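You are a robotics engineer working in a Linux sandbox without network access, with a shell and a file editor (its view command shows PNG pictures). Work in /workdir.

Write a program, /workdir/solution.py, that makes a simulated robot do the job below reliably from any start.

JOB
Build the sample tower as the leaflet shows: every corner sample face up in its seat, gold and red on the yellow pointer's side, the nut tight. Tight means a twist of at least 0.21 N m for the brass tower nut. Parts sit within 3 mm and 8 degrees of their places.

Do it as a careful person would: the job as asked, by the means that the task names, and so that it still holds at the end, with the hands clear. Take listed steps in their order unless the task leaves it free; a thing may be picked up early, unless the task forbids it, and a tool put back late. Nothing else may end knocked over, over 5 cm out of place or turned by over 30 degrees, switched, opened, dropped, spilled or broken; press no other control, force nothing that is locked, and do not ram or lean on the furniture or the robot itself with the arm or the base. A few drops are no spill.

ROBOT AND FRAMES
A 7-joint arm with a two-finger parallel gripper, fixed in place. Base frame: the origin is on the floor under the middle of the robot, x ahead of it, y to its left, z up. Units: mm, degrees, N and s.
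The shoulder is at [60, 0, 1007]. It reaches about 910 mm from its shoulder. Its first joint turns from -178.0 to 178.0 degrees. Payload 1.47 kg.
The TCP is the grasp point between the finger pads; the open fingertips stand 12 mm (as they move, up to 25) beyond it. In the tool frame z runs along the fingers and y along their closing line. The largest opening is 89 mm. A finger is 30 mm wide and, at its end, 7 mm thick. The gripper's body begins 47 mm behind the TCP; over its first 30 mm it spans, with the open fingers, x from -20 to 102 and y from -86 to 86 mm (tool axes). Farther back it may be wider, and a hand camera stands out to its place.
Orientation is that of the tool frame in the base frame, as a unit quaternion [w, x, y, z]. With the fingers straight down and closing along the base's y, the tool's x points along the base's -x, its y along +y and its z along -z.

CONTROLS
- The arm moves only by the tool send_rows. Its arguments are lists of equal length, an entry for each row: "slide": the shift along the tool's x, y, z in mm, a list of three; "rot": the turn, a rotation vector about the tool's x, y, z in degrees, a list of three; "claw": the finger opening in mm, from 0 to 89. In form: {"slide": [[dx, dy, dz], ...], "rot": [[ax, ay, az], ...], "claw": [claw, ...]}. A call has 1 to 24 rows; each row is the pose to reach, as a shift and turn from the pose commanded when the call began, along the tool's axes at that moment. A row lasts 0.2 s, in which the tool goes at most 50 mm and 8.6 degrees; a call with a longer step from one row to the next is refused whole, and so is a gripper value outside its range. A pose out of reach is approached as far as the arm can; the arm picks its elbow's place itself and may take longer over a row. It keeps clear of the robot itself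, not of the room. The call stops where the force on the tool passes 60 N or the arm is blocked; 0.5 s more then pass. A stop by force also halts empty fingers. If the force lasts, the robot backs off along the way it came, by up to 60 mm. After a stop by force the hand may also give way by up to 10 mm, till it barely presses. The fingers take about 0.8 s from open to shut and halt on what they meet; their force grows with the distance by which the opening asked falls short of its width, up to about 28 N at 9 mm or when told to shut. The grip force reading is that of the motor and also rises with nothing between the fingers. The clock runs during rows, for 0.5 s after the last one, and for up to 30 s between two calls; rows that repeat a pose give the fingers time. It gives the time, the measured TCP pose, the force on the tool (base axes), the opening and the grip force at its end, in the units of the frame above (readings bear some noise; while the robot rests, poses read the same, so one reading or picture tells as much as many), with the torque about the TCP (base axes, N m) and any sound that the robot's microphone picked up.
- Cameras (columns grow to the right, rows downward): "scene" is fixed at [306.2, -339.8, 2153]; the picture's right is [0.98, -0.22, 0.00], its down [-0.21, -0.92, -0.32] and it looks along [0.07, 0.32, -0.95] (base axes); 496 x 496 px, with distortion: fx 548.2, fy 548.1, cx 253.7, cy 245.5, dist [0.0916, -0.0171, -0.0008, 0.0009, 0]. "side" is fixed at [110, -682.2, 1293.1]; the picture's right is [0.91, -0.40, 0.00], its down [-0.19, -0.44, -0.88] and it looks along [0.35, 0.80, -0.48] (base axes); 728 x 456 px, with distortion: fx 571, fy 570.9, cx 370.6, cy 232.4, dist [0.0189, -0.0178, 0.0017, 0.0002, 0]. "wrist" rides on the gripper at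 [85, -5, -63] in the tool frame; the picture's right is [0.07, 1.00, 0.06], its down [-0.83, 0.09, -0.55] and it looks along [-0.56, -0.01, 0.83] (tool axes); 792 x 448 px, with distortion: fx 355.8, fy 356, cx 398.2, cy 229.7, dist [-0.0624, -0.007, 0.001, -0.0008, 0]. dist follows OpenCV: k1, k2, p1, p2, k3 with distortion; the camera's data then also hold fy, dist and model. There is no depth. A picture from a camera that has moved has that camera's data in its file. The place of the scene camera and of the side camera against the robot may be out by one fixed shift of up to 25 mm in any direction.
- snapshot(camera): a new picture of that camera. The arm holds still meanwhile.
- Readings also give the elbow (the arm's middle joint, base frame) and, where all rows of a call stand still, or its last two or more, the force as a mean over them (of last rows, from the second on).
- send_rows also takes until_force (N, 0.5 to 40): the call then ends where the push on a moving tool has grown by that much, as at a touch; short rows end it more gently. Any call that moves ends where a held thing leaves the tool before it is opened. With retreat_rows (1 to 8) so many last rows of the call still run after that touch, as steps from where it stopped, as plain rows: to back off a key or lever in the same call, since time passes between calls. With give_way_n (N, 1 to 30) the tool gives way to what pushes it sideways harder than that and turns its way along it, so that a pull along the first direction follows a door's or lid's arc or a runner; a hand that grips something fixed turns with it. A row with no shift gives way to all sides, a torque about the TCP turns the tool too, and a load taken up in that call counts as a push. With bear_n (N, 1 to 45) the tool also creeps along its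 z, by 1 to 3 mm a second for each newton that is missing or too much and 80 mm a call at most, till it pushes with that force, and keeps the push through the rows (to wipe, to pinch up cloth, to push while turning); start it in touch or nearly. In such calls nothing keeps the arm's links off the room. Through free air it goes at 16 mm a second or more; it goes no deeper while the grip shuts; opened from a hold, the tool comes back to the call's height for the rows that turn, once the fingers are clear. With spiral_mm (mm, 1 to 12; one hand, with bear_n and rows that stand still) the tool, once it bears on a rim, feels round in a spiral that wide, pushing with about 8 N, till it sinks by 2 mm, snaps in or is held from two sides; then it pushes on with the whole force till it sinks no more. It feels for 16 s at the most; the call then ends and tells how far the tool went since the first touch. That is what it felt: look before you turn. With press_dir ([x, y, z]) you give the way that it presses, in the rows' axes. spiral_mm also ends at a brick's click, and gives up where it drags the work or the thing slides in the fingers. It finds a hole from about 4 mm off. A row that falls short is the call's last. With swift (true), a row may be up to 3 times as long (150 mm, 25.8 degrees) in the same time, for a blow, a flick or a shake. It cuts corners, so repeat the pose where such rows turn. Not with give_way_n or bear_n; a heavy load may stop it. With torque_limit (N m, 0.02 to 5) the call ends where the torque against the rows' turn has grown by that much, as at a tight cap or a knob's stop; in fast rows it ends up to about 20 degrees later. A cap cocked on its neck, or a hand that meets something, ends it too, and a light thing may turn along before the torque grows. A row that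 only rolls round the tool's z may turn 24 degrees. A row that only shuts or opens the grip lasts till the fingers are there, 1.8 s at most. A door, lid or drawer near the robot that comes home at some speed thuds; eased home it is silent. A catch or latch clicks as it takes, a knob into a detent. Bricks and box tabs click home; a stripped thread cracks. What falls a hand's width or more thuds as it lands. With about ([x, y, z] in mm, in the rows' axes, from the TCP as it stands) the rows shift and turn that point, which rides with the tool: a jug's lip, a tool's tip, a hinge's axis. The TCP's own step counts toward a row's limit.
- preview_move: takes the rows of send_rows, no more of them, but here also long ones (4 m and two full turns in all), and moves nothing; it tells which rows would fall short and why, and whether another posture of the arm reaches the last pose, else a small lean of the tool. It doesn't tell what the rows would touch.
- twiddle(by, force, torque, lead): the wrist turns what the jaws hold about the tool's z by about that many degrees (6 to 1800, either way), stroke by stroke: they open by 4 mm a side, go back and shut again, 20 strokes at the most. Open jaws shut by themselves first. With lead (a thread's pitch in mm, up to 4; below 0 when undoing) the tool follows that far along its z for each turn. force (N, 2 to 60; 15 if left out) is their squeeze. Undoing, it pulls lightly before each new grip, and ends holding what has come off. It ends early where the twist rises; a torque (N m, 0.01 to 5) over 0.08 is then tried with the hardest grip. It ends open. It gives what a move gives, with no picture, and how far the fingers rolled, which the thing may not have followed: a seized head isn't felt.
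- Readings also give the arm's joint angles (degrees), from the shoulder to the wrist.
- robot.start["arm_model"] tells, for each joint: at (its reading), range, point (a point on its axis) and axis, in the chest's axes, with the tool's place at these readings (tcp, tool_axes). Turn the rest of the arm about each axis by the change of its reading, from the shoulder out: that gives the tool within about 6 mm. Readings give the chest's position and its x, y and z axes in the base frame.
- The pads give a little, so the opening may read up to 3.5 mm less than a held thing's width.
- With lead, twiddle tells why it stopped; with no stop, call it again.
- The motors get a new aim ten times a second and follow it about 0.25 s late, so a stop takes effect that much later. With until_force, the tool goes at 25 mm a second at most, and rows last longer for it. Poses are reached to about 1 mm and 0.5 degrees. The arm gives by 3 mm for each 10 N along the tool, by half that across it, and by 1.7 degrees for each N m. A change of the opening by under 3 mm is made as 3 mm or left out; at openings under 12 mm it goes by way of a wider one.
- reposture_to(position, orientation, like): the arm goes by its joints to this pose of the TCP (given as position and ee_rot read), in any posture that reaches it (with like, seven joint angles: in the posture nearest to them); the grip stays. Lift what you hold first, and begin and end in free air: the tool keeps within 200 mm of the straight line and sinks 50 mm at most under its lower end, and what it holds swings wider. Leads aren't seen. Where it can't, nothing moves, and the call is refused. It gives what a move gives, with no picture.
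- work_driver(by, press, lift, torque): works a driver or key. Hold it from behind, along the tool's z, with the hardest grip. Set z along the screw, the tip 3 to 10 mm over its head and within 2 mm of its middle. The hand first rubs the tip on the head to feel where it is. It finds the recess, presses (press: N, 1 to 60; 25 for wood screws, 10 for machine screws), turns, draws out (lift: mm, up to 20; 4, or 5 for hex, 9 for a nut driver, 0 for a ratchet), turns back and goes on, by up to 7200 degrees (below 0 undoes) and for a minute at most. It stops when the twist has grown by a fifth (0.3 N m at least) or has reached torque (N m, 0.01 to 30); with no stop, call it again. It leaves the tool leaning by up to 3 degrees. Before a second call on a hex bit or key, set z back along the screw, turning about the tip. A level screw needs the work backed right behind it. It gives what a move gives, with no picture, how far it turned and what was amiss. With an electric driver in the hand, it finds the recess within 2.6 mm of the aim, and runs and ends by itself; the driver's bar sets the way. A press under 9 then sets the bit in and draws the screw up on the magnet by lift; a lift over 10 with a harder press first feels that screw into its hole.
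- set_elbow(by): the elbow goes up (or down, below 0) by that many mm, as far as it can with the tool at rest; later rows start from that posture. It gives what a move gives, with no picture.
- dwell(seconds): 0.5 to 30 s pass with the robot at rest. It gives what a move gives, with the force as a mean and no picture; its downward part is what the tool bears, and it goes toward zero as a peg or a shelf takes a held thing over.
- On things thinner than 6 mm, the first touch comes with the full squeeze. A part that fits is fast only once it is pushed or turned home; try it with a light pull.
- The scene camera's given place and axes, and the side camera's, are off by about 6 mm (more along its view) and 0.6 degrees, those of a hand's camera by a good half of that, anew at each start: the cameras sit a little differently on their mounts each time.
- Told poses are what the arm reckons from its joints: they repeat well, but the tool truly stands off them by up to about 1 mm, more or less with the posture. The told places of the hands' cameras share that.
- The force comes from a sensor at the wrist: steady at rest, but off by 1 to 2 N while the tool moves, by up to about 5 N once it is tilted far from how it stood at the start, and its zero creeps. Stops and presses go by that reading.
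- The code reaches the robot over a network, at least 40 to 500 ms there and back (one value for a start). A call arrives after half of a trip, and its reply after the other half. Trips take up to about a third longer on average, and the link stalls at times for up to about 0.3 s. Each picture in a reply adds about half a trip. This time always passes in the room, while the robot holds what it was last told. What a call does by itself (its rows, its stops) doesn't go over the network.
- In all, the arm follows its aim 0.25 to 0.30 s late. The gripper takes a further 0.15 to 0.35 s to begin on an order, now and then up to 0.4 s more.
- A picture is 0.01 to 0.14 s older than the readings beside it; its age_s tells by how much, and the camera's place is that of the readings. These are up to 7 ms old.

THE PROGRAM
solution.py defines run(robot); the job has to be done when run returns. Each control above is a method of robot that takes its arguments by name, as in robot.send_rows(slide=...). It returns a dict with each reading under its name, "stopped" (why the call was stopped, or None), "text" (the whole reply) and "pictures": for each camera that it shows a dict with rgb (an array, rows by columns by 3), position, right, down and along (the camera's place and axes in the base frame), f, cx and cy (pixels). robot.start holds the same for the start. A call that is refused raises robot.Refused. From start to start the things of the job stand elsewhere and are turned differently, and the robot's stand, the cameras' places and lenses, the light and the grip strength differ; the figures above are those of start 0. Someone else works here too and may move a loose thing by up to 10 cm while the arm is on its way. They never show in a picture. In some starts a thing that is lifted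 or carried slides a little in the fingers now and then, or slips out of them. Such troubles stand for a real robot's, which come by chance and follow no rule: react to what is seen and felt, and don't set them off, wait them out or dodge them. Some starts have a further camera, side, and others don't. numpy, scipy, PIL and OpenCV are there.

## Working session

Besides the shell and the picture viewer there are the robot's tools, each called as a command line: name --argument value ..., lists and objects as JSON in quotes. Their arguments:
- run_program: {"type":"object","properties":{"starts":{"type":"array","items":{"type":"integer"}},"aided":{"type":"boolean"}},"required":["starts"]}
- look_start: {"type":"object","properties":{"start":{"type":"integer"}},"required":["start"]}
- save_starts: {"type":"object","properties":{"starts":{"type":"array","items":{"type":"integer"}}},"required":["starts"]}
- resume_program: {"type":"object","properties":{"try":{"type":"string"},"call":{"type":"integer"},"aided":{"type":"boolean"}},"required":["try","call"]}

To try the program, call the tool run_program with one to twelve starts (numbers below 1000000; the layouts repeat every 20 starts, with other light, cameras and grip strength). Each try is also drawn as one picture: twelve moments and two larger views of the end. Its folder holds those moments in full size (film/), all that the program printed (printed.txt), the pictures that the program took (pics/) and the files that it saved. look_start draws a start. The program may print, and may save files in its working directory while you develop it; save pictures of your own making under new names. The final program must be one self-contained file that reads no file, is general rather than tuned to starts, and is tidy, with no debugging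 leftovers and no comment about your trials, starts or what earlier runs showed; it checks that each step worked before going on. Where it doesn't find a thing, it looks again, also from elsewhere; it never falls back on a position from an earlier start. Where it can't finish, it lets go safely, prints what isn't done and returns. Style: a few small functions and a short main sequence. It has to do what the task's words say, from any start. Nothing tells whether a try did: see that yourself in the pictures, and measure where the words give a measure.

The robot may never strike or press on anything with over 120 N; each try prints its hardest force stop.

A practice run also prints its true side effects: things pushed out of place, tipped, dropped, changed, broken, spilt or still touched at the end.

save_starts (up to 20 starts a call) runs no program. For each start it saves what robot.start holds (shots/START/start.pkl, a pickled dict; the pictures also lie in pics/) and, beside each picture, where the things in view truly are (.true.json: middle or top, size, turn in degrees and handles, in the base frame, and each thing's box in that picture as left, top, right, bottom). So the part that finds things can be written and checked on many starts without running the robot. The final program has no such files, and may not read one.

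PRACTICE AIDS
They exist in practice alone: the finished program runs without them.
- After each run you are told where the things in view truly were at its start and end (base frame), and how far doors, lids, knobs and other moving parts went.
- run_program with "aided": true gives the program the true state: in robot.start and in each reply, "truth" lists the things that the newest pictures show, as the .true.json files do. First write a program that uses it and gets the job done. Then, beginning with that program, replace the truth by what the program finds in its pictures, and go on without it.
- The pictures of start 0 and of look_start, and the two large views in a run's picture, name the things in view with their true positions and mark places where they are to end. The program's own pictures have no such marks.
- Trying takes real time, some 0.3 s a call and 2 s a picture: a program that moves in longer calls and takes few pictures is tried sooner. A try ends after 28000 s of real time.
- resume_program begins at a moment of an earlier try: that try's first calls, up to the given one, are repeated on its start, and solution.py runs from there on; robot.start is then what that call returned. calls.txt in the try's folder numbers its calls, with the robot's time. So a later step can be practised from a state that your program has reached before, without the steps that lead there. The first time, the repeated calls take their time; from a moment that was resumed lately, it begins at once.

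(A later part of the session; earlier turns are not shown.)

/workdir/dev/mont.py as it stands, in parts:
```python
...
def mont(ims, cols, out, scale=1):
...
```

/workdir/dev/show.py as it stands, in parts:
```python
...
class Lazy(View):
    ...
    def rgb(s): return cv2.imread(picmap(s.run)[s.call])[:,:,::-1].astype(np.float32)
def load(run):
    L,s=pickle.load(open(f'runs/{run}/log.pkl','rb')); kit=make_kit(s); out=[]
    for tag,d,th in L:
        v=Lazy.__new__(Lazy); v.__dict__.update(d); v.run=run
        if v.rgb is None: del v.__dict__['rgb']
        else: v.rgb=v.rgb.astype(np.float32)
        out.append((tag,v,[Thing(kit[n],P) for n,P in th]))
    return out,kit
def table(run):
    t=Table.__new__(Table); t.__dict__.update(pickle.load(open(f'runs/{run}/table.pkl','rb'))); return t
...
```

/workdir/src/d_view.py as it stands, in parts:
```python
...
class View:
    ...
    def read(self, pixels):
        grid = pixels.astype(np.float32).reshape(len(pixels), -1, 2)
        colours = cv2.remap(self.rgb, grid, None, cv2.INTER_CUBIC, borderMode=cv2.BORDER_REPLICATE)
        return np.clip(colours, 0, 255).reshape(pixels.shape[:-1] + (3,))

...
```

```bash
cd /workdir && cat src/i_task.py dev/debug.py dev/ed.py
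```

```text
# ---------------------------------------------------------------- picking up and putting down

def pick(bench, part, grasp):
    arm = bench.arm
    room = bench.planner(part).room(grasp.start @ grasp.hold, grasp.width + 6)
    bench.travel(raised(grasp.start @ grasp.hold, 38), min(89, grasp.width + np.clip(3 + room, 6, 14)))
    others = [thing for thing in bench.loose if 0 < np.linalg.norm(thing.middle - part.middle) < 150]
    view = arm.look()
    seen = refit(Thing(part.kind, grasp.start), [view], (0.8, 0.8, 0.4, 0, 0, 0.8), screens=others)
    say('  pre', six(inv(grasp.start @ grasp.hold) @ seen.pose @ grasp.hold), seen.score, 'room', room, keep('pre', [view], [seen]))  #D
    if seen.score < 0.45 or apart(seen.pose, grasp.start)[0] > 4:
        raise Trouble(f"the {part.kind.name} is no longer where it was")
    hand = seen.pose @ grasp.hold
    reply = arm.move(hand, until_force=5)
    say('  down', reply['stopped'], six(inv(hand) @ arm.pose), arm.joints.round())  #D
    if apart(arm.pose, hand)[0] > 3:
        raise Trouble(f"the fingers met something beside the {part.kind.name}")
    arm.follow([arm.pose if reply["stopped"] else hand] * 3, 0)
    if abs(arm.opening - grasp.width) > 4:
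        raise Trouble(f"the fingers did not close on the {part.kind.name}")
    bench.loose.remove(part)
    bench.held, bench.grasp = Thing(part.kind, inv(arm.pose) @ seen.pose), grasp
    if arm.move(raised(arm.pose, 38), step=13)["stopped"] or not holding(bench):
        raise Trouble(f"the {part.kind.name} was not lifted")


def holding(bench):
    return bench.held is not None and bench.arm.opening > bench.grasp.width - 5


def in_hand(bench, view):
    """Measures how the held part sits in the fingers, and returns it as it stands in the room."""
    arm, kind = bench.arm, bench.held.kind
    part = Thing(kind, arm.pose @ bench.held.pose)
    frame = shift(*apply(arm.pose, Z * fingertip(arm.opening))) @ turn(Z * split(arm.pose)[0])
    spread = np.array((0.8, 0.6, 3, 0.7, 2, 0.7) if kind.period else (0.2, 0.6, 3, 0.3, 0.5, 0))
    seen = refit(part, [view], spread, frame)
    if seen.score < 0.65:
        wide = refit(refit(part, [view], (4, 0.6, 4, 1, 8, 1), frame), [view], spread, frame)
        seen = wide if wide.score > seen.score + 0.08 else seen
    d = six(inv(frame) @ seen.pose @ inv(part.pose) @ frame)  #D
    say('! slid ' + kind.name if np.abs(d).max() > 2.5 else '  inhand', d, seen.score, arm.opening, keep('inhand', [view], [seen]))  #D
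    if not holding(bench) or seen.score < 0.4:
        raise Trouble(f"the {kind.name} does not sit in the fingers")
    bench.held.pose = inv(arm.pose) @ seen.pose
    return seen


def lower(bench, goal, past, force=5):
    """Takes the held part straight toward a pose and a little past it, till it touches; returns the way left."""
    reply = bench.arm.move(raised(goal, -past) @ inv(bench.held.pose), until_force=force)
    say('  lower', bool(reply['stopped']), six(inv(goal) @ bench.arm.pose @ bench.held.pose), bench.arm.force)  #D
    if not holding(bench):
        raise Trouble(f"the {bench.held.kind.name} slipped out")
    return (bench.arm.pose @ bench.held.pose - goal)[2, 3]


def feel_for_hole(arm, width):
    p = arm.pose  #D
    reply = arm.follow([arm.pose] * 2, bear_n=8, spiral_mm=width, press_dir=(-arm.pose[2, :3]).tolist())
    say('! spiral', reply['stopped'], (arm.pose - p)[:3, 3], arm.force)  #D


def release(bench, gap):
    arm = bench.arm
    arm.follow([arm.pose] * 4, min(89, max(arm.opening, bench.grasp.width) + gap))
    bench.held = None
    arm.move(raised(arm.pose, 15) @ shift(z=-25), step=12)


def put_down(bench, pose):
    """Sets the held part down on the table."""
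    kind = bench.held.kind
    bench.travel(raised(pose, 30) @ inv(bench.held.pose))
    lower(bench, pose, 10)
    bench.loose.append(Thing(kind, bench.arm.pose @ bench.held.pose, 0.8))
    release(bench, 8)


def plan(bench, part):
    """The best grasp that takes a part straight to the tower."""
    lean = THREADING_LEAN if part.kind.form in ("sleeve", "tier") else 0
    return bench.planner(part).grasp(part, places(bench, part.kind), [lean], True)


def plan_regrasp(bench, part):
    """A grasp that sets a part down where, or how, it can be taken better."""
    kind, planner, best = part.kind, bench.planner(part), (np.inf, None)
    lean = THREADING_LEAN if kind.form in ("sleeve", "tier") else 0
    standing = np.vstack([thing.points for thing in bench.loose + bench.tower if thing is not part] + [bench.clutter])[::2]
    box = np.array([(kind.blob.corners.min(0), kind.blob.corners.max(0))])
    spots = bench.table.flat_spots(kind.radius, bench.tower[0].pose[2, 3])
    spots = spots[cKDTree(standing[:, :2]).query(spots[:, :2])[0] > max(0.7 * kind.radius + 8, min(kind.radius + 30, 70))]
    way = np.abs(np.linalg.norm((spots - bench.arm.shoulder)[:, :2], axis=1) - 500) + 0.3 * np.linalg.norm(spots - part.middle, axis=1)
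    for spot in spots[np.argsort(way)[:60]]:
        for angle in range(0, kind.period or 360, 15 if kind.form == "tier" else 45):
            pose = shift(*spot) @ turn(Z * angle)
            if clearance(pose, box, standing * (1, 1, 0) + Z * spot[2]) > 7:
                onward = planner.grasp(Thing(kind, pose), places(bench, kind), [lean], True).cost
                if onward < best[0]:
                    grasp = planner.grasp(part, [pose], (0, -25, 25, -40, -50), False)
                    best = min(best, (onward + grasp.cost, grasp), key=lambda pair: pair[0])
        if best[0] < 2.5:
            break
    return best


# ---------------------------------------------------------------- building

def seat(kind, tier_pose, foot):
    """Where a sample belongs on its tier."""
    quarters = round(bearing((inv(tier_pose) @ foot.pose)[:2, 0]) / 90)
    way_out = (TIERS[kind.size][0] - 3.37 - SAMPLES[kind.size][0] / 2) * kind.scale
    return tier_pose @ turn(Z * (90 * quarters + SEAT_TURNS[kind.colour])) @ shift(way_out, way_out, PLATE * kind.scale)


def places(bench, kind):
    """The equally good poses that a part may have on the tower."""
    foot = bench.tower[0]
    if kind.form == "sample":
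        return [levelled(Thing(kind, seat(kind, bench.top_floor[0].pose, foot))).pose]
    height = FOOT_TOP * kind.scale + sum(t.kind.height for t in bench.tower[1:] if t.kind.form != "sample")
    return [foot.pose @ shift(z=height) @ turn(Z * angle) for angle in range(90, 450, kind.period or 15)]


def above_rod(bench, goal, gap):
    foot = bench.tower[0]
    return raised(goal, foot.pose[2, 3] + foot.kind.height + gap - goal[2, 3])


def aim_at_rod(bench):
    """Brings the held part just over the rod's top; returns its place on the tower as seen from there."""
    goal = bench.grasp.goal
    bench.travel(above_rod(bench, goal, 32) @ inv(bench.held.pose))
    view = bench.arm.look()
    part = in_hand(bench, view)
    if part.kind.form != "tier":          # a tier hides the tower
        move, support = bench.tower_move([view], (0.7, 0.7, 0.3, 0, 0, 0.2), screens=[part])
        say('  rod', (move @ goal - goal)[:3, 3], support, keep('rod', [view], bench.tower[:1] + bench.top_floor))  #D
        if support < 0.45:
            raise Trouble("the tower is no longer where it was")
        goal = move @ goal
    lower(bench, above_rod(bench, goal, 4), 0)
    return goal


def thread(bench):
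    """Slides the held part down the rod and lets it go at the bottom."""
    arm, kind, goal = bench.arm, bench.held.kind, aim_at_rod(bench)
    for _ in range(4):
        left = lower(bench, goal, 2, 6)
        if left < 12 and (left > 2.5 or kind.form == "tier"):
            view = arm.look()
            part = in_hand(bench, view)
            left = (part.pose - goal)[2, 3]
            rod = refit(bench.tower[0], [view], (1, 1, 0.3, 0, 0, 0.2), screens=[part] + bench.tower[1:])
            say('  on rod', rod.score, keep('onrod', [view], [rod]))  #D
            if kind.form == "tier" and rod.score < 0.3:
                raise Trouble(f"the {kind.name} missed the rod")
        if left < 2.5:
            release(bench, 10)
            return goal
        feel_for_hole(arm, 4)
    raise Trouble(f"the {kind.name} does not go down the rod")


def lay(bench):
    """Lowers the held sample into its seat, measured anew on the way down."""
    arm, kind, (tier, *placed) = bench.arm, bench.held.kind, bench.top_floor
    bench.travel(raised(bench.grasp.goal, 40) @ inv(bench.held.pose))
    for attempt in range(4):
        view = arm.look()
        seen = refit(tier, [view], (1, 1, 0.3, 0.4, 0.4, 1), screens=[in_hand(bench, view), bench.tower[0]] + placed)
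        goal = seat(kind, seen.pose, bench.tower[0])
        say('  tier', six(inv(bench.grasp.goal) @ goal), seen.score, keep('tier', [view], [seen]))  #D
        if seen.score < 0.5:
            raise Trouble("the tower is no longer where it was")
        if attempt and lower(bench, goal, 0.7) < 2:
            release(bench, 5)
            return goal
        lower(bench, goal, -9)
    raise Trouble(f"the {kind.name} does not go into its seat")


def run_down(arm):
    """Spins the nut down its thread with a light grip."""
    for _ in range(5):
        reply = arm.note(arm.robot.twiddle(by=1800, force=8, torque=0.07, lead=PITCH))
        say('  twiddle', reply.get('fingers rolled'), reply['stopped'], arm.pose[:3, 3], arm.force)  #D
        if reply["stopped"]:
            return
    raise Trouble("the nut does not run down")


def tighten(bench, goal):
    """Twists the nut tight, twice over, pressing the tower onto the table so that it does not turn along."""
    arm, felt = bench.arm, 0
    for limit in (0.36, 0.36, 0.34, 0.32, 0.30, 0.28, 0.27, 0.26):
        azimuth, _, _, heading = arm.polar(arm.pose)[:4]
        point = *arm.pose[:2, 3], goal[2, 3] + 4 + fingertip(bench.grasp.width)
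        hand = hand_at(point, azimuth + np.clip(wrap(heading + arm.joints[6]) - arm.joints[6], -90, 120))
        arm.follow(arm.arc(arm.pose, hand), 45)
        arm.follow([hand] * 4, 0)
        arm.follow([arm.pose] * 3, bear_n=8)
        reply = arm.follow([arm.pose @ turn(Z * 1.2 * k) for k in range(1, 25)], bear_n=8, torque_limit=limit)
        say('  tighten', limit, reply['stopped'], six(inv(hand) @ arm.pose), arm.force, '%.2f' % arm.torque[2], arm.opening)  #D
        felt += "torque" in (reply["stopped"] or "") and abs(arm.opening - bench.grasp.width) < 4
        arm.follow([arm.pose] * 4, 45)
        if felt == 2:
            break
    arm.move(raised(arm.pose, 50), step=15)
    if not felt:
        raise Trouble("the nut does not come tight")


def screw(bench):
    goal = aim_at_rod(bench)
    if lower(bench, goal, -4) > 9 * bench.scale:
        feel_for_hole(bench.arm, 3)
    bench.held = None
    run_down(bench.arm)
    tighten(bench, goal)
    return goal


def check(bench, kind, goal):
    """Looks whether the part just let go sits in its place, and counts it to the tower if so."""
    part = Thing(kind, goal)
    bench.tower.append(part)
    try:
        views = bench.measure_tower()
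        if kind.form == "sample":
            tier = bench.top_floor[0]
            tier.pose = refit(tier, views, (0.7, 0.7, 0.5, 1, 1, 1.5), screens=[t for t in bench.tower if t is not tier]).pose
            part.pose = seat(kind, tier.pose, bench.tower[0])
            say('  tier on foot', six(inv(bench.tower[0].pose) @ tier.pose))  #D
    finally:
        bench.tower.pop()
    seen = refit(part, views, (1.5, 1.5, 2, 2, 2, 2), screens=bench.tower)
    say('  CHECK', six(inv(part.pose) @ seen.pose), seen.score, keep('check', views[:1], [seen]))  #D
    if seen.score < 0.5 or not kind.alike(part.pose, seen.pose, 2.5, 4.5):
        bench.last_seen[kind] = seen.middle
        raise Trouble(f"the {kind.name} is not in its place")
    bench.tower.append(seen)


def install(bench, kind):
    for _ in range(4):
        part = bench.locate(kind)
        grasp = plan(bench, part)
        cost, detour = plan_regrasp(bench, part) if grasp.cost > 7 else (np.inf, None)
        say('  plan', grasp.cost, grasp.width, cost)  #D
        if grasp.cost < min(cost + 4, 30):
            pick(bench, part, grasp)
            return check(bench, kind, {"sample": lay, "nut": screw}.get(kind.form, thread)(bench))
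        if cost > 30:
            break
        say('! regrasp', kind.name, detour.goal[:3, 3])  #D
        pick(bench, part, detour)
        put_down(bench, detour.goal)
    raise Trouble(f"there is no way to take the {kind.name}")


def back_off(bench):
    """Puts back what the hand still holds, or else notes where it was lost, and withdraws."""
    arm = bench.arm
    arm.note(arm.robot.dwell(seconds=1.0))
    if holding(bench):
        try:
            put_down(bench, bench.grasp.start)
        except Trouble:
            arm.note(arm.robot.dwell(seconds=1.0))
    if holding(bench):
        arm.move(raised(arm.pose, -300), until_force=4)
    if bench.held:
        bench.last_seen[bench.held.kind] = np.r_[apply(arm.pose, bench.held.middle)[:2], bench.table.level]
        bench.held = None
    arm.follow([arm.pose] * 3, min(89, arm.opening + 6))
    bench.stand_back()


def run(robot):
    bench = Bench(robot)
    STATE['bench'] = bench  #D
    failures = 0
    try:
        bench.survey()
        bench.measure_tower(3)
        while bench.needed and failures < 3:
            try:
                if abs(bench.arm.joints[2]) > 60:
                    bench.stand_back()
                install(bench, bench.needed[0])
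                failures = 0
            except Trouble as trouble:
                say('!', bench.arm.reply['t'], bench.needed[0].name, ':', trouble, bench.arm.pose[:3, 3], bench.arm.opening)  #D
                failures += 1
                back_off(bench)
                bench.measure_tower()
    except Trouble as trouble:
        print("Not finished:", trouble)
    bench.stand_back()
    if STEPS[len(bench.tower[1:]):]:
        print("Not done:", ", ".join(STEPS[len(bench.tower[1:]):]))
import pickle, time, traceback
np.set_printoptions(precision=1, suppress=True, linewidth=200)
LOG=[]; STATE={'n':0}; TEXTS=[]
def six(T): return np.r_[T[:3,3], rotvec(T)]
def say(*a): print(*[('%.2f'%x if isinstance(x,(float,np.floating)) else x[:45] if isinstance(x,str) and x.startswith('stopped') else x) for x in a],'@%d'%STATE['n'])
_vinit=View.__init__
def _vi(self,*a): _vinit(self,*a); self.call=STATE['n']
View.__init__=_vi
def keep(tag, views, things=()):
    for v in views: LOG.append((tag, v.__dict__|{'rgb':None}, [(t.kind.name,t.pose.copy()) for t in things]))
    return '#%d'%(len(LOG)-1)
class Spy:
    def __init__(s,r): s.r=r; s.start=r.start; s.Refused=r.Refused
    def __getattr__(s,name):
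        def f(**k):
            r=getattr(s.r,name)(**k); STATE['n']+=1
            if name!='snapshot': TEXTS.append('%d %s %s | %s'%(STATE['n'],name,{a:(len(b) if a=='claw' else b) for a,b in k.items() if a not in('slide','rot','position','orientation','like')},' '.join(r['text'].split())))
            return r
        return f
_run=run
def run(robot):
    t0=time.time(); c0=time.process_time()
    try: _run(Spy(robot))
    except Exception: traceback.print_exc(file=__import__('sys').stdout); raise
    finally:
        b=STATE.get('bench'); pickle.dump((LOG,getattr(b,'scale',1)),open('log.pkl','wb'))
        if hasattr(b,'table'): pickle.dump(b.table.__dict__,open('table.pkl','wb'))
        open('texts.txt','w').write('\n'.join(TEXTS))
        open('trace.txt','w').write('\n'.join(TRACE)); _print('wall %.0f cpu %.0f'%(time.time()-t0,time.process_time()-c0))
TRACE=[]; _print=print; SHOWN=[0]
def print(*a,**k):
    s=' '.join(map(str,a)); TRACE.append(s)
    if s[:1]=='N' or s[:1]=='!' and not s.startswith(('! slid','! spiral')) and SHOWN[0]<8: _print(s[:130]); SHOWN[0]+=1
def rep(p,*pairs):
    p='/workdir/src/'+p; s=open(p).read()
    for a,b in zip(pairs[::2],pairs[1::2]):
        assert s.count(a)==1,(s.count(a),a); s=s.replace(a,b)
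    open(p,'w').write(s)
def block(p,start,end,new):
    p='/workdir/src/'+p; s=open(p).read(); a=s.index(start); b=s.index(end,a+1) if end else len(s)
    open(p,'w').write(s[:a]+new+s[b:])
```

```bash
cd /workdir && cat dev/show.py dev/t1.py dev/t_plan.py dev/t3.py dev/common.py dev/e5.py; ls runs dev; nproc; free -g; df -h . | tail -1
```

```text
exec(open('dev/common.py').read())
import functools
@functools.cache
def picmap(run):
    calls=[int(l.split()[0]) for l in open(f'runs/{run}/calls.txt') if 'snapshot' in l]
    pics=sorted(glob.glob(f'runs/{run}/pics/*_wrist.png'),key=lambda p:int(p.split('/')[-1].split('_')[0]))
    n=len(open(f'runs/{run}/calls.txt').readlines()); own=int(open(f'runs/{run}/texts.txt').readlines()[-1].split()[0])
    own+=next(k for k,l in enumerate(open(f'runs/{run}/calls.txt').readlines()[::-1]) if 'snapshot' not in l)
    return dict(zip([c-n+own for c in calls[::-1]],pics[::-1]))
class Lazy(View):
    def rgb(s): return cv2.imread(picmap(s.run)[s.call])[:,:,::-1].astype(np.float32)
def load(run):
    L,s=pickle.load(open(f'runs/{run}/log.pkl','rb')); kit=make_kit(s); out=[]
    for tag,d,th in L:
        v=Lazy.__new__(Lazy); v.__dict__.update(d); v.run=run
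        if v.rgb is None: del v.__dict__['rgb']
        else: v.rgb=v.rgb.astype(np.float32)
        out.append((tag,v,[Thing(kit[n],P) for n,P in th]))
    return out,kit
def table(run):
    t=Table.__new__(Table); t.__dict__.update(pickle.load(open(f'runs/{run}/table.pkl','rb'))); return t
if __name__=='__main__':
    ims=[]
    for a in sys.argv[1:]:
        if '_' in a: L,kit=load(a); continue
        tag,v,th=L[int(a.rstrip('cn'))]; im=sq(draw(v,screens_of(th) if a[-1]!='n' else [],crop=a.endswith('c')),560); cv2.putText(im,f'{a} {tag}',(5,18),0,.6,(0,0,255),2); ims.append(im)
    if ims: mont(ims,min(3,len(ims)),'v/a.png')
    else: print(' '.join(f'{i}:{t}' for i,(t,_,_) in enumerate(L)))
exec(open('/workdir/dev/show.py').read().split('if __name__')[0])
exec(open('dev/common.py').read())
def fake_bench(i):
    r=Fake(i); r.snapshot=lambda camera: r.start
    b=Bench(r); tr,s=truth_of(i); b.kit=make_kit(s); b.scale=s
    b.tower=[Thing(b.kit['foot'],P) for n,P,_ in tr if n=='foot']; b.loose=[Thing(b.kit[n],P,.9) for n,P,_ in tr if n in b.kit and n!='foot']
    return b
if __name__=='__main__':
  for i in range(20):
    b=fake_bench(i); b.look_from=lambda poses:poses; out=[]
    for t in b.tower+b.loose:
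        p=t.middle; P=b.views_of(p); rays=[(q@b.arm.mount)[:3,3]-p for q in P]
        ang=np.linalg.norm(swing(*rays)) if len(P)>1 else 0
        if ang<38 or max(np.linalg.norm(rays,axis=1))>260 or unit(np.array(rays))[:,2].max()>.96: out.append(f'{t.kind.name} r{np.linalg.norm((p-b.arm.shoulder)[:2]):.0f} a{ang:.0f} d{np.linalg.norm(rays,axis=1).round()}')
    print(i,out)
exec(open('dev/t_plan.py').read().split('if __name')[0])
for i in map(int,sys.argv[1:]):
    b=fake_bench(i); out=[]
    for t in b.loose:
        if t.kind.form=='sample': continue
        g=plan(b,t); out.append(f'{t.kind.name[:8]} {g.cost:.1f}')
    print(i,out)
import pickle, sys, time, glob, json
sys.path.insert(0,'dev')
from mont import mont
for f in sorted(glob.glob('src/*.py')): exec(compile(open(f).read(),f,'exec'))
np.set_printoptions(precision=2,suppress=True,linewidth=170)
def sq(im,n=480):
    f=n/max(im.shape[:2]); return cv2.resize(im,None,fx=f,fy=f,interpolation=cv2.INTER_AREA if f<1 else cv2.INTER_CUBIC)
def draw(view,items,S=3,crop=True,pad=15):
    im=cv2.resize(view.rgb[:,:,::-1].astype(np.uint8),None,fx=S,fy=S,interpolation=cv2.INTER_CUBIC); A=[np.zeros((0,2))]
    for shape,T in items:
        e=Edges(view,shape,inv(view.pose)@T,3,())
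        for p,w in zip(e.pixels,e.weights):
            if w>0.05: cv2.circle(im,tuple(np.round(((p+.5)*S-.5)*16).astype(int)),14,(255,255,0) if w>.5 else (255,0,255),-1,cv2.LINE_AA,4)
        A.append(e.pixels)
    A=np.vstack(A)
    if crop and len(A):
        a=np.maximum(A.min(0)-pad,0).astype(int)*S; b=(A.max(0)+pad).astype(int)*S; im=im[a[1]:b[1],a[0]:b[0]]
    return im
def truth_of(i):
    T={}
    for f in glob.glob(f'shots/{i%20}/pics/*.true.json'):
        for t in json.load(open(f))['things']: T[(t['name'],tuple(t['centre']))]=t
    out=[]
    for t in T.values():
        n=t['name'].replace('corner ','').replace('black ','').replace('tower ','')
        P=shift(*t['centre'])@turn(Z*(t['yaw']+(180 if 'sample' in n else 270 if n=='foot' else 0)))@shift(-14.5*t['size'][2]/190 if n=='foot' else 0,0,-t['size'][2]/2)
        out.append((n,P,t['tilt']))
        if n=='foot': s=t['size'][2]/190.
    return out,s
class Fake:
    def __init__(s,i): s.start=pickle.load(open(f'shots/{i}/start.pkl','rb'))
def start_view(i):
    r=Fake(i); a=Arm(r); return View(r.start['pictures']['wrist'],a.pose,a.opening,np.zeros(6))
def log_views(path,err=None):
    log,tr=pickle.load(open(path,'rb')); err=np.zeros(6) if err is None else err
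    return [(t,View(p,h,o,err)) for t,p,h,o in log]
def crops(tops,thing,n=4,size=150,r=35):
    ims=[]
    for t in sorted(tops,key=lambda t:-t.overlap(thing,t.valid.astype(np.float32))[1]**4/np.linalg.norm(t.eye-thing.middle))[:n]:
        x,y=t.cells(thing.middle).astype(int); s=np.s_[max(y-r,0):y+r,max(x-r,0):x+r]
        if t.valid[s].size==0: continue
        b=t.stamp(thing.kind.blob,thing.pose); m=t.masks[thing.kind.colour]
        ims+=[sq((t.rgb.clip(0,255)*(0.3+0.7*t.valid[...,None]))[s][::-1,:,::-1].astype(np.uint8),size),sq((np.dstack([m,m,b])[s][::-1]*255).astype(np.uint8),size)]
    return ims+[np.zeros((size,size,3),np.uint8)]*(2*n-len(ims))
def _run(robot):
    arm=Arm(robot); z0=arm.pose[2,3]+2.5; az=bearing(arm.pose[:3,3]-arm.shoulder)
    def yaw():
        tr=robot.snapshot(camera='wrist')['truth']; tr=tr['things'] if isinstance(tr,dict) else tr
        return [(t['centre'][:2],t['yaw']) for t in tr if t['name'] in('tower foot',)]
    def tw(lim,push,step,n):
        arm.follow([arm.pose]*3,45); arm.move(raised(arm.pose,15)); z1=arm.pose[2,3]
        P=hand_at((*arm.pose[:2,3],z0),az); arm.follow(arm.arc(arm.pose,raised(P,8))); arm.move(P); arm.follow([P]*4,0)
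        o={'bear_n':push} if push else {}
        P=arm.pose
        r=arm.follow([P]*3+[P@turn(Z*step*k) for k in range(1,n+1)],torque_limit=lim,**o)
        _print(lim,push,step,(r['stopped'] or '')[:18],six(inv(P)@arm.pose),arm.force,arm.torque[2],yaw())
    for a in((.3,0,2,20),(.3,4,2,20),(.3,4,4,15),(.3,8,4,15),(.3,8,8,10),(.3,0,8,8),(.4,6,4,15),(.4,6,8,10),(.5,6,8,10),(.3,6,4,15),(.3,6,4,15)): tw(*a)
    arm.follow([arm.pose]*3,45); arm.move(raised(arm.pose,15)); arm.move(raised(arm.pose,z0-arm.pose[2,3]))
    for t in (.25,.3):
        r=arm.note(robot.twiddle(by=120,force=28,torque=t)); _print(t,r['stopped'],r['fingers rolled'],yaw())
dev:
base.py
build.sh
cal0.npy
common.py
debug.py
dims.py
dims2.py
dims3.py
e1.py
e2.py
e3.py
e4.py
e5.py
ed.py
kin.py
mont.py
show.py
stats.py
t1.py
t2.py
t3.py
t4.py
t5.py
t_find.py
t_plan.py
tx.py

runs:
002_start0
003_start0
005_start0
006_start0
009_start102
009_start103
009_start114
009_start121
009_start44
009_start9
010_start0
011_start0
012_start0
013_start0
014_start0
015_start0
016_start1
016_start2
017_start14
017_start15
017_start16
017_start17
017_start2
017_start3
017_start4
017_start5
018_start5
019_start5
2
               total        used        free      shared  buff/cache   available
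Mem:               3           0           3           0           0           3
Swap:              0           0           0
/dev/vda        252G  3.3G   78G   5% /
```

View /workdir/start0/pics/000_side.png

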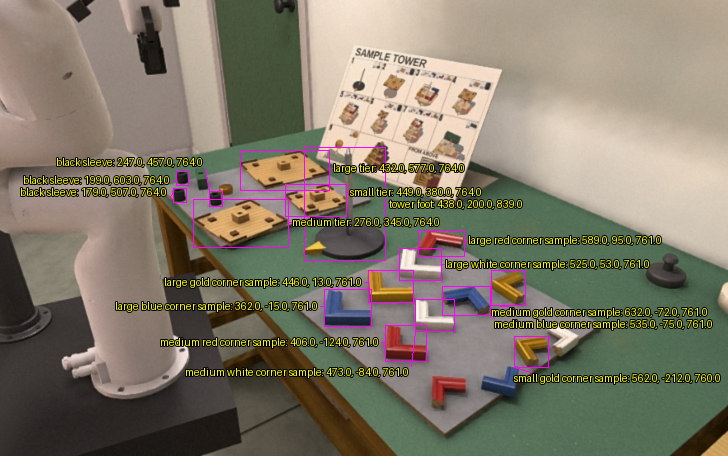

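```bash
cd /workdir && cat dev/t_find.py dev/t4.py dev/t5.py dev/stats.py; ls runs/017_start15 runs/017_start15/film; grep -n '!' runs/017_start15/trace.txt | cut -c1-170
```

```text
exec(open('dev/common.py').read())
def report(things,i):
    tr,s=truth_of(i); used=set(); out=[]
    for t in things:
        m=[(j,n,P,tl) for j,(n,P,tl) in enumerate(tr) if n==t.kind.name and np.linalg.norm((apply(P,Z*t.kind.height/2)-t.middle)[:2])<8]
        if m and (m[0][3] or t.kind.alike(m[0][2],t.pose,5,5)):
            used.add(m[0][0])
            if m[0][3] or tilt(t.pose)>1 or t.score<.72: out.append(f'{t.kind.name} {t.score:.2f} t{tilt(t.pose):.0f}/{m[0][3]}')
        else: out.append(f'?{t.kind.name} {t.score:.2f} z{t.pose[2,3]:.0f} t{tilt(t.pose):.0f}')
    print('  ','; '.join(out).replace(' sample','')); return [n for j,(n,P,tl) in enumerate(tr) if j not in used]
if __name__=='__main__':
  ims=[]
  for i in map(int,sys.argv[1:]):
    T=[time.time()]; err=np.zeros(6); LV=log_views(f'runs/009_start{i}/log.pkl',err); V=[v for t,v in LV if t=='survey']; sh=np.array([60,0,1007.])
    tb=Table(V,sh); tops=[TopView(v,tb) for v in V[::-1]]; kit=make_kit(1.015)
    tiers=find_things(tops,[kit[s+' tier'] for s in SIZES]); T.append(time.time()); print(i,[round(float(t.score),2) for t in tiers],len(DEBUG))
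    t=[t for t in tiers if t.kind.size=='medium'][0]
    err[:],t,s=self_calibrate(t,[v for g,v in LV if g=='cal']+[v for v in V if v.shows(t.points).mean()>.7][:2]); kit=make_kit(s)
    tiers=[refit(Thing(kit[t.kind.name],t.pose),V,(3,3,4,1,1,2)) for t in tiers]; tb.learn(V,tiers); tops=[TopView(v,tb) for v in V]; T.append(time.time())
    g=max((top.foot_guess(kit['foot']) for top in tops),key=lambda g:g.score); foot=refit(g,[v for v in V if v.shows(g.points).mean()>.5],(4,4,3,0,0,3)); T.append(time.time())
    known=[foot]+tiers
    th=find_things(tops,[k for k in kit.values() if k.form=='sample'],known); T.append(time.time()); C=list(DEBUG)
    th+=find_things(tops[::-1],[kit[n] for n in('sleeve','sleeve','sleeve','header','nut')],known+th); T.append(time.time()); C+=DEBUG
    cl=tb.clutter(tops,known+th); T.append(time.time())
    print('  ',np.diff(T),len(C),'foot %.2f'%g.score); print('   missing',report(known+th,i), 'false',[(c.kind.name,round(float(c.score),2)) for c in sorted(C,key=lambda c:-c.score) if not any(c.kind is t.kind and coincide(c,t) for t in th)][:5])
    im=np.zeros((520,400,3),np.uint8); px=lambda p:(int((p[0]+50)/2.8),int((900-p[1])/2.8))
    for p in tb.grid[tb.extent]: cv2.circle(im,px(p),3,(50,30,0),-1)
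    for p in tb.grid[tb.bare]: cv2.circle(im,px(p),1,(0,90,0),-1)
    for p in cl: cv2.circle(im,px(p),3,(int(p[2]-740)*.8+30,)*3,-1)
    for t in known+th:
        for p in t.points: cv2.circle(im,px(p),0,dict(red=(0,0,255),blue=(255,100,0),gold=(0,200,255),green=(0,255,0),brass=(0,255,255),black=(255,0,255)).get(t.kind.colour,(255,255,255)),-1)
    ims.append(im)
  mont(ims,3,'v/a.png')
exec(open('/workdir/dev/t1.py').read())
q=lambda a:np.percentile(a,[0,10,50]).round(2)
for run in ['016_start1']+['017_start%d'%i for i in (2,3,4,5,14,15,16,17)]:
    L,kit=load(run); T=table(run); A=collections.defaultdict(list)
    for k,(tag,v,th) in enumerate(L):
        if tag=='inspect' and k<100 or tag=='survey' or tag=='check' and th[0].kind.form=='sample' or run.endswith('15') and k in(168,169) or run.endswith('t4') and k in(135,136):
            top=TopView(v,T,th[0].pose[2,3] if tag=='check' else None)
            for t in th:
                if t.kind.colour in('gold','black') or tag=='check' and t.kind.colour=='white':
                    o,s=top.overlap(t,top.valid.astype(np.float32))
                    if s>.9: A[tag[:3]+t.kind.colour[0]+('X' if k>100 and tag=='inspect' else '')].append(o)
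    print(run[4:],*[f"{c}{q(a)}" for c,a in sorted(A.items())])
exec(open('/workdir/dev/t1.py').read())
A=collections.defaultdict(list)
for run in ['016_start1']+['017_start%d'%i for i in (2,4,5,14,15,16,17)]:
    L,kit=load(run); tower=[]; prev=None
    for k,(tag,v,th) in enumerate(L):
        if tag=='tower': foot=th[0]
        if tag=='check':
            t=th[0]; views=[L[k-2][1],L[k-1][1]]
            if prev:
                a=refit(t,prev,(1.5,1.5,2,2,2,2),screens=[foot]+tower); b=refit(t,views,(1.5,1.5,2,2,2,2),screens=[foot]+tower)
                A[t.kind.form].append((a.score,t.kind.alike(t.pose,a.pose,2.5,4.5),b.score))
            tower.append(t); prev=views
for f,a in A.items():
    a=np.array(a); print(f,len(a),'absent',np.sort(a[:,0])[-5:],'absent&alike',np.sort(a[:,0]*a[:,1])[-5:],'present',np.sort(a[:,2])[:5])
import sys,glob,re,collections,numpy as np
S=collections.defaultdict(list)
for f in sum([glob.glob(f'runs/{p}*/trace.txt') for p in sys.argv[1:]],[]):
    for l in open(f):
        m=re.match(r'\s+(pre|inhand|rod|tier|CHECK|tower) \[(.*?)\] ([\d.]+)( [\d.]+)?.*(#\d+)',l) or re.match(r'\s+(on rod) ()([\d.]+)().*(#\d+)',l)
        if m: S[m[1]].append((min(float(m[3]),float(m[4] or 9)),f.split('/')[1].replace('start','')+m[5],np.array(m[2].split(),float)))
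        m=re.match(r'(.*) at \[.*\] tilt [\d.]+ ([\d.]+) (@\d+)',l)
        if m: S['at'].append((float(m[2]),f.split('/')[1].replace('start','')+m[3]+m[1].replace(' sample',''),np.zeros(0)))
for k,v in S.items():
    v.sort(key=lambda a:a[0]); print(k,len(v),'med %.2f'%v[len(v)//2][0],[a[:2] for a in v[:5]],np.percentile(np.abs([a[2] for a in v]),[99],0).round(1))
runs/017_start15:
calls.txt
film
film.png
log.pkl
pics
printed.txt
solution.py
table.pkl
texts.txt
trace.txt

runs/017_start15/film:
00_0s.png
01_44s.png
02_98s.png
03_179s.png
04_263s.png
05_369s.png
06_514s.png
07_712s.png
08_930s.png
09_1149s.png
10_1348s.png
11_1559s.png
111:! 566.50 medium white sample : the arm did not get where it should (stopped in row 14: the held thing left the tool; the commanded pose is now the measured one) [588.
132:! slid medium blue sample [-0.7  1.   0.8 -0.1  5.2  0.4] 0.94 55.70 #111 @294
183:! regrasp small tier [390.3 402.  754.2] @384
186:! 858.30 small tier : the small tier was not lifted [580.  463.5 824.3] 18.80 @390
191:! regrasp small tier [390.3 402.  754.2] @406
203:! spiral None [ -1.9  -3.5 -22.9] [11.3 -0.9  7.7] @434
214:! 1028.20 small white sample : the arm did not get where it should (stopped in row 12: the held thing left the tool; the commanded pose is now the measured one) [624.
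217:! not there small white sample [618.   92.6 754.2] @469
218:! overview for small white sample 5 @489
219:! overview for small white sample 5 @509
220:! overview for small white sample 5 @530
221:! overview for small white sample 5 @550
222:! overview for small white sample 5 @570
223:! overview for small white sample 5 @590
224:! overview for small white sample 5 @610
225:! overview for small white sample 5 @630
226:! 1411.70 small white sample : the small white sample was not found [ 421.2 -271.2 1085.5] 88.70 @630
228:! overview for small white sample 5 @660
229:! overview for small white sample 6 @680
233:! 1523.60 small white sample : there is no way to take the small white sample [ 412.3 -275.5 1085.8] 88.70 @680
```

```bash
cd /workdir && cat > dev/t6.py <<'E'
exec(open('/workdir/dev/t1.py').read())
ims=[]
for run in sys.argv[1:]:
    L,kit=load(run); T=table(run)
    V=[v for t,v,th in L if t in('survey','cal')]; th=[th for t,v,th in L if t=='survey'][0]
    foot=[th for t,v,th in L if t=='tower'][0][:1]
    best=(0,None)
    for v in V:
        hsv=cv2.cvtColor(v.rgb/T.white.astype(np.float32),cv2.COLOR_RGB2HSV)
        m=((hsv[...,1]<.25)&(hsv[...,2]>np.percentile(hsv[...,2],85))).astype(np.uint8)
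        e=cv2.Canny(v.rgb.astype(np.uint8),120,250)>0
        s=cv2.blur(m.astype(np.float32),(91,91))*cv2.blur(e.astype(np.float32),(91,91))
        _,sc,_,at=cv2.minMaxLoc(s)
        if sc>best[0]: best=(sc,v,at)
    _,v,(x,y)=best; r=int(v.focal[0]*.42)
    im=sq(v.rgb[max(0,y-r):y+r,max(0,x-r):x+r,::-1].astype(np.uint8),520); cv2.putText(im,run,(5,18),0,.6,(0,0,255),2); ims.append(im)
mont(ims,3,'v/a.png')
E
python3 dev/t6.py 016_start1 017_start{2,3,4,5,14,15,16,17}
```

```text
(no output)
```

View /workdir/v/a.png

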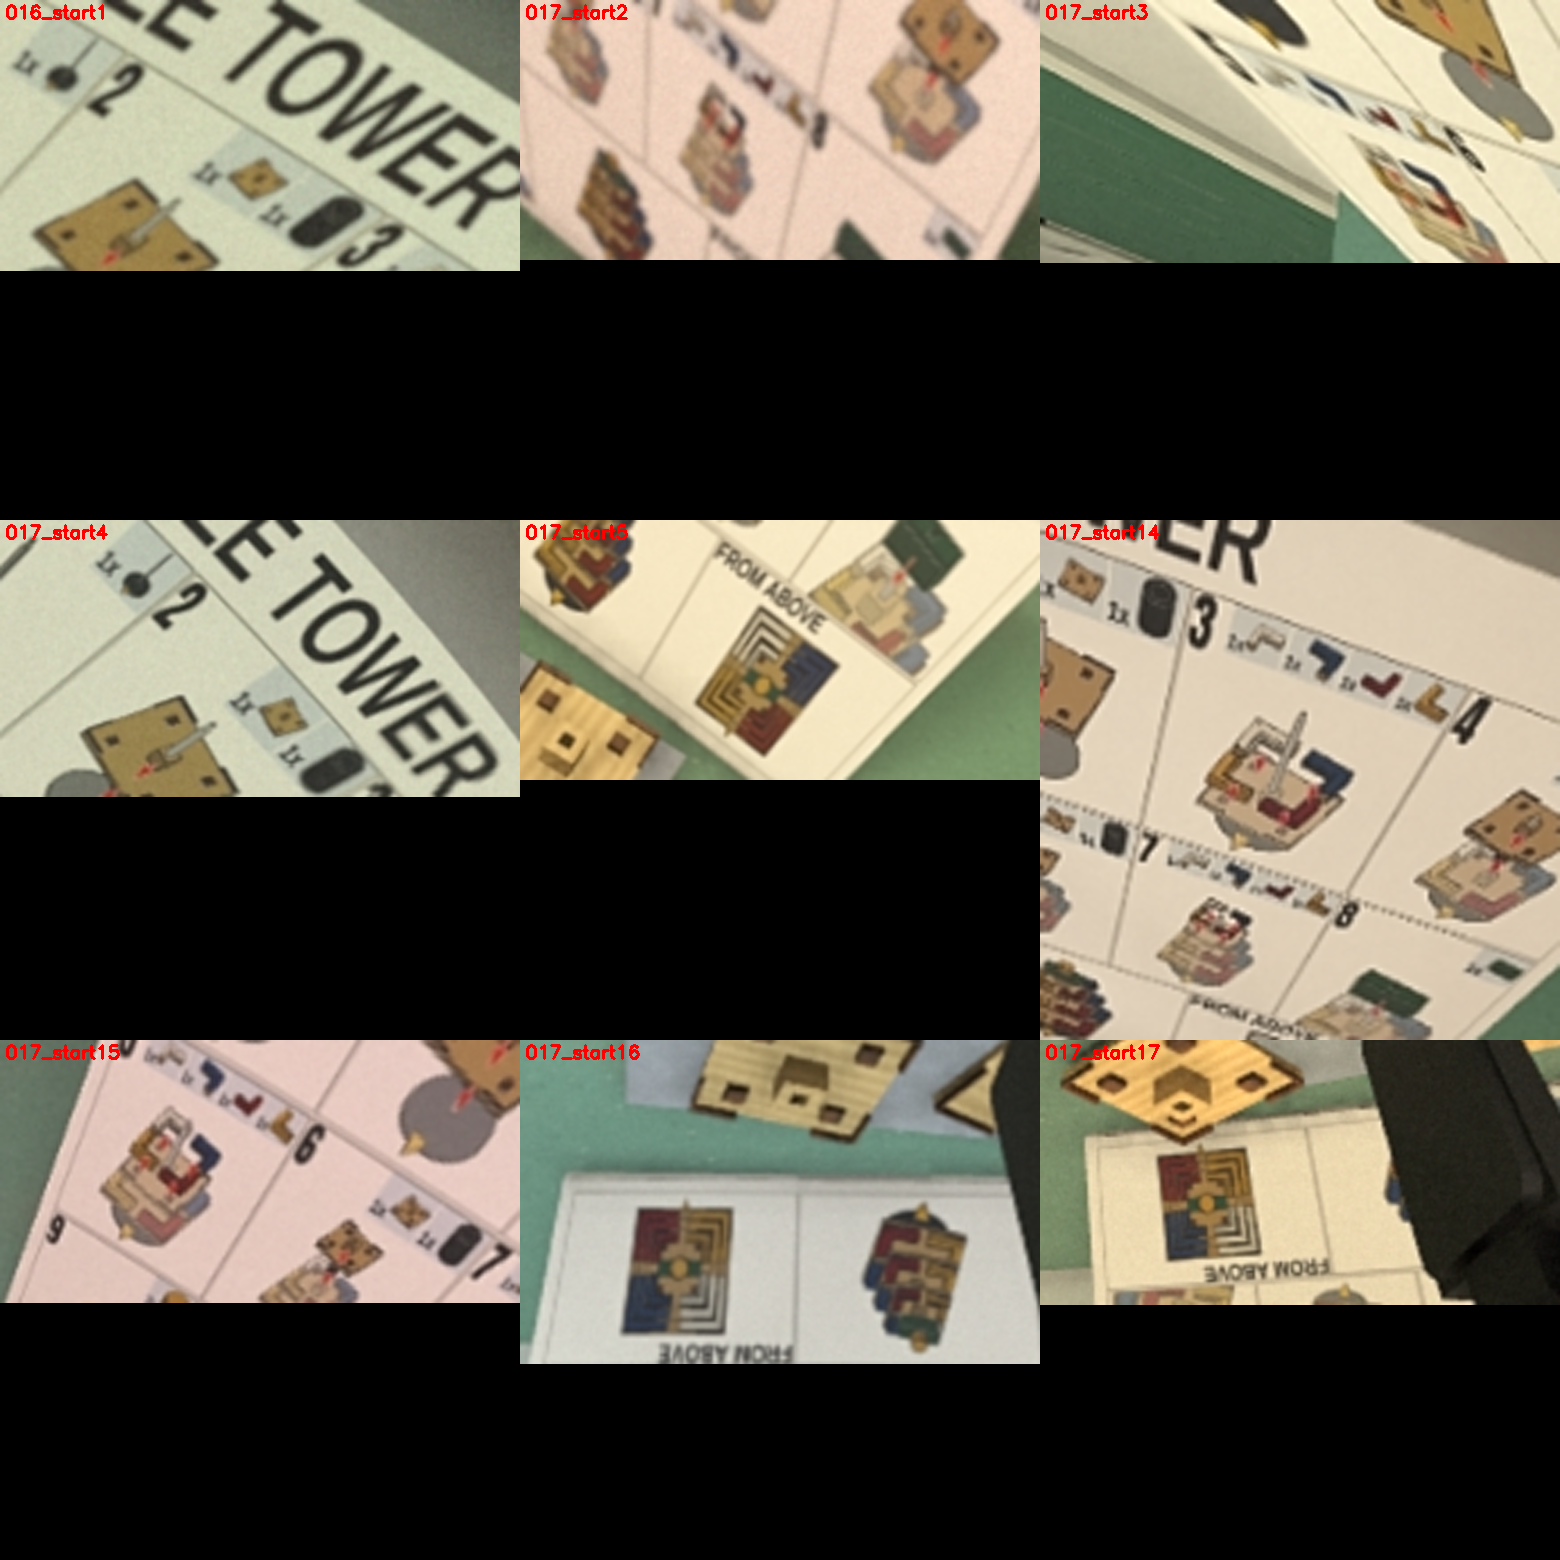

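```bash
cd /workdir; python3 dev/show.py 017_start15 168c 169c 017_start4 135n; grep -n 'inspect\|!' runs/017_start4/trace.txt | tail -8 | cut -c1-160; grep -n 'inspect\|!' runs/017_start15/trace.txt | tail -6 | cut -c1-160
```

```text
163:! not there sleeve [319.8 645.7 759.8] @339
164:! overview for sleeve 8 @358
165: inspect [320.4 645.  760.7] 8 / 8 #136 @365
168:! 738.00 sleeve : there is no way to take the sleeve [224.5 640.8 863.1] 88.80 @365
170: inspect [320.4 645.6 760.8] 8 / 8 #140 @380
173:! 781.80 sleeve : there is no way to take the sleeve [224.4 640.9 863.3] 88.80 @380
175: inspect [320.1 645.3 760.7] 8 / 8 #144 @395
178:! 823.90 sleeve : there is no way to take the sleeve [317.  641.1 885.3] 88.80 @395
225:! overview for small white sample 5 @630
226:! 1411.70 small white sample : the small white sample was not found [ 421.2 -271.2 1085.5] 88.70 @630
228:! overview for small white sample 5 @660
229:! overview for small white sample 6 @680
230: inspect [1029.8 -102.9  762.4] 6 / 6 #171 @680
233:! 1523.60 small white sample : there is no way to take the small white sample [ 412.3 -275.5 1085.8] 88.70 @680
```

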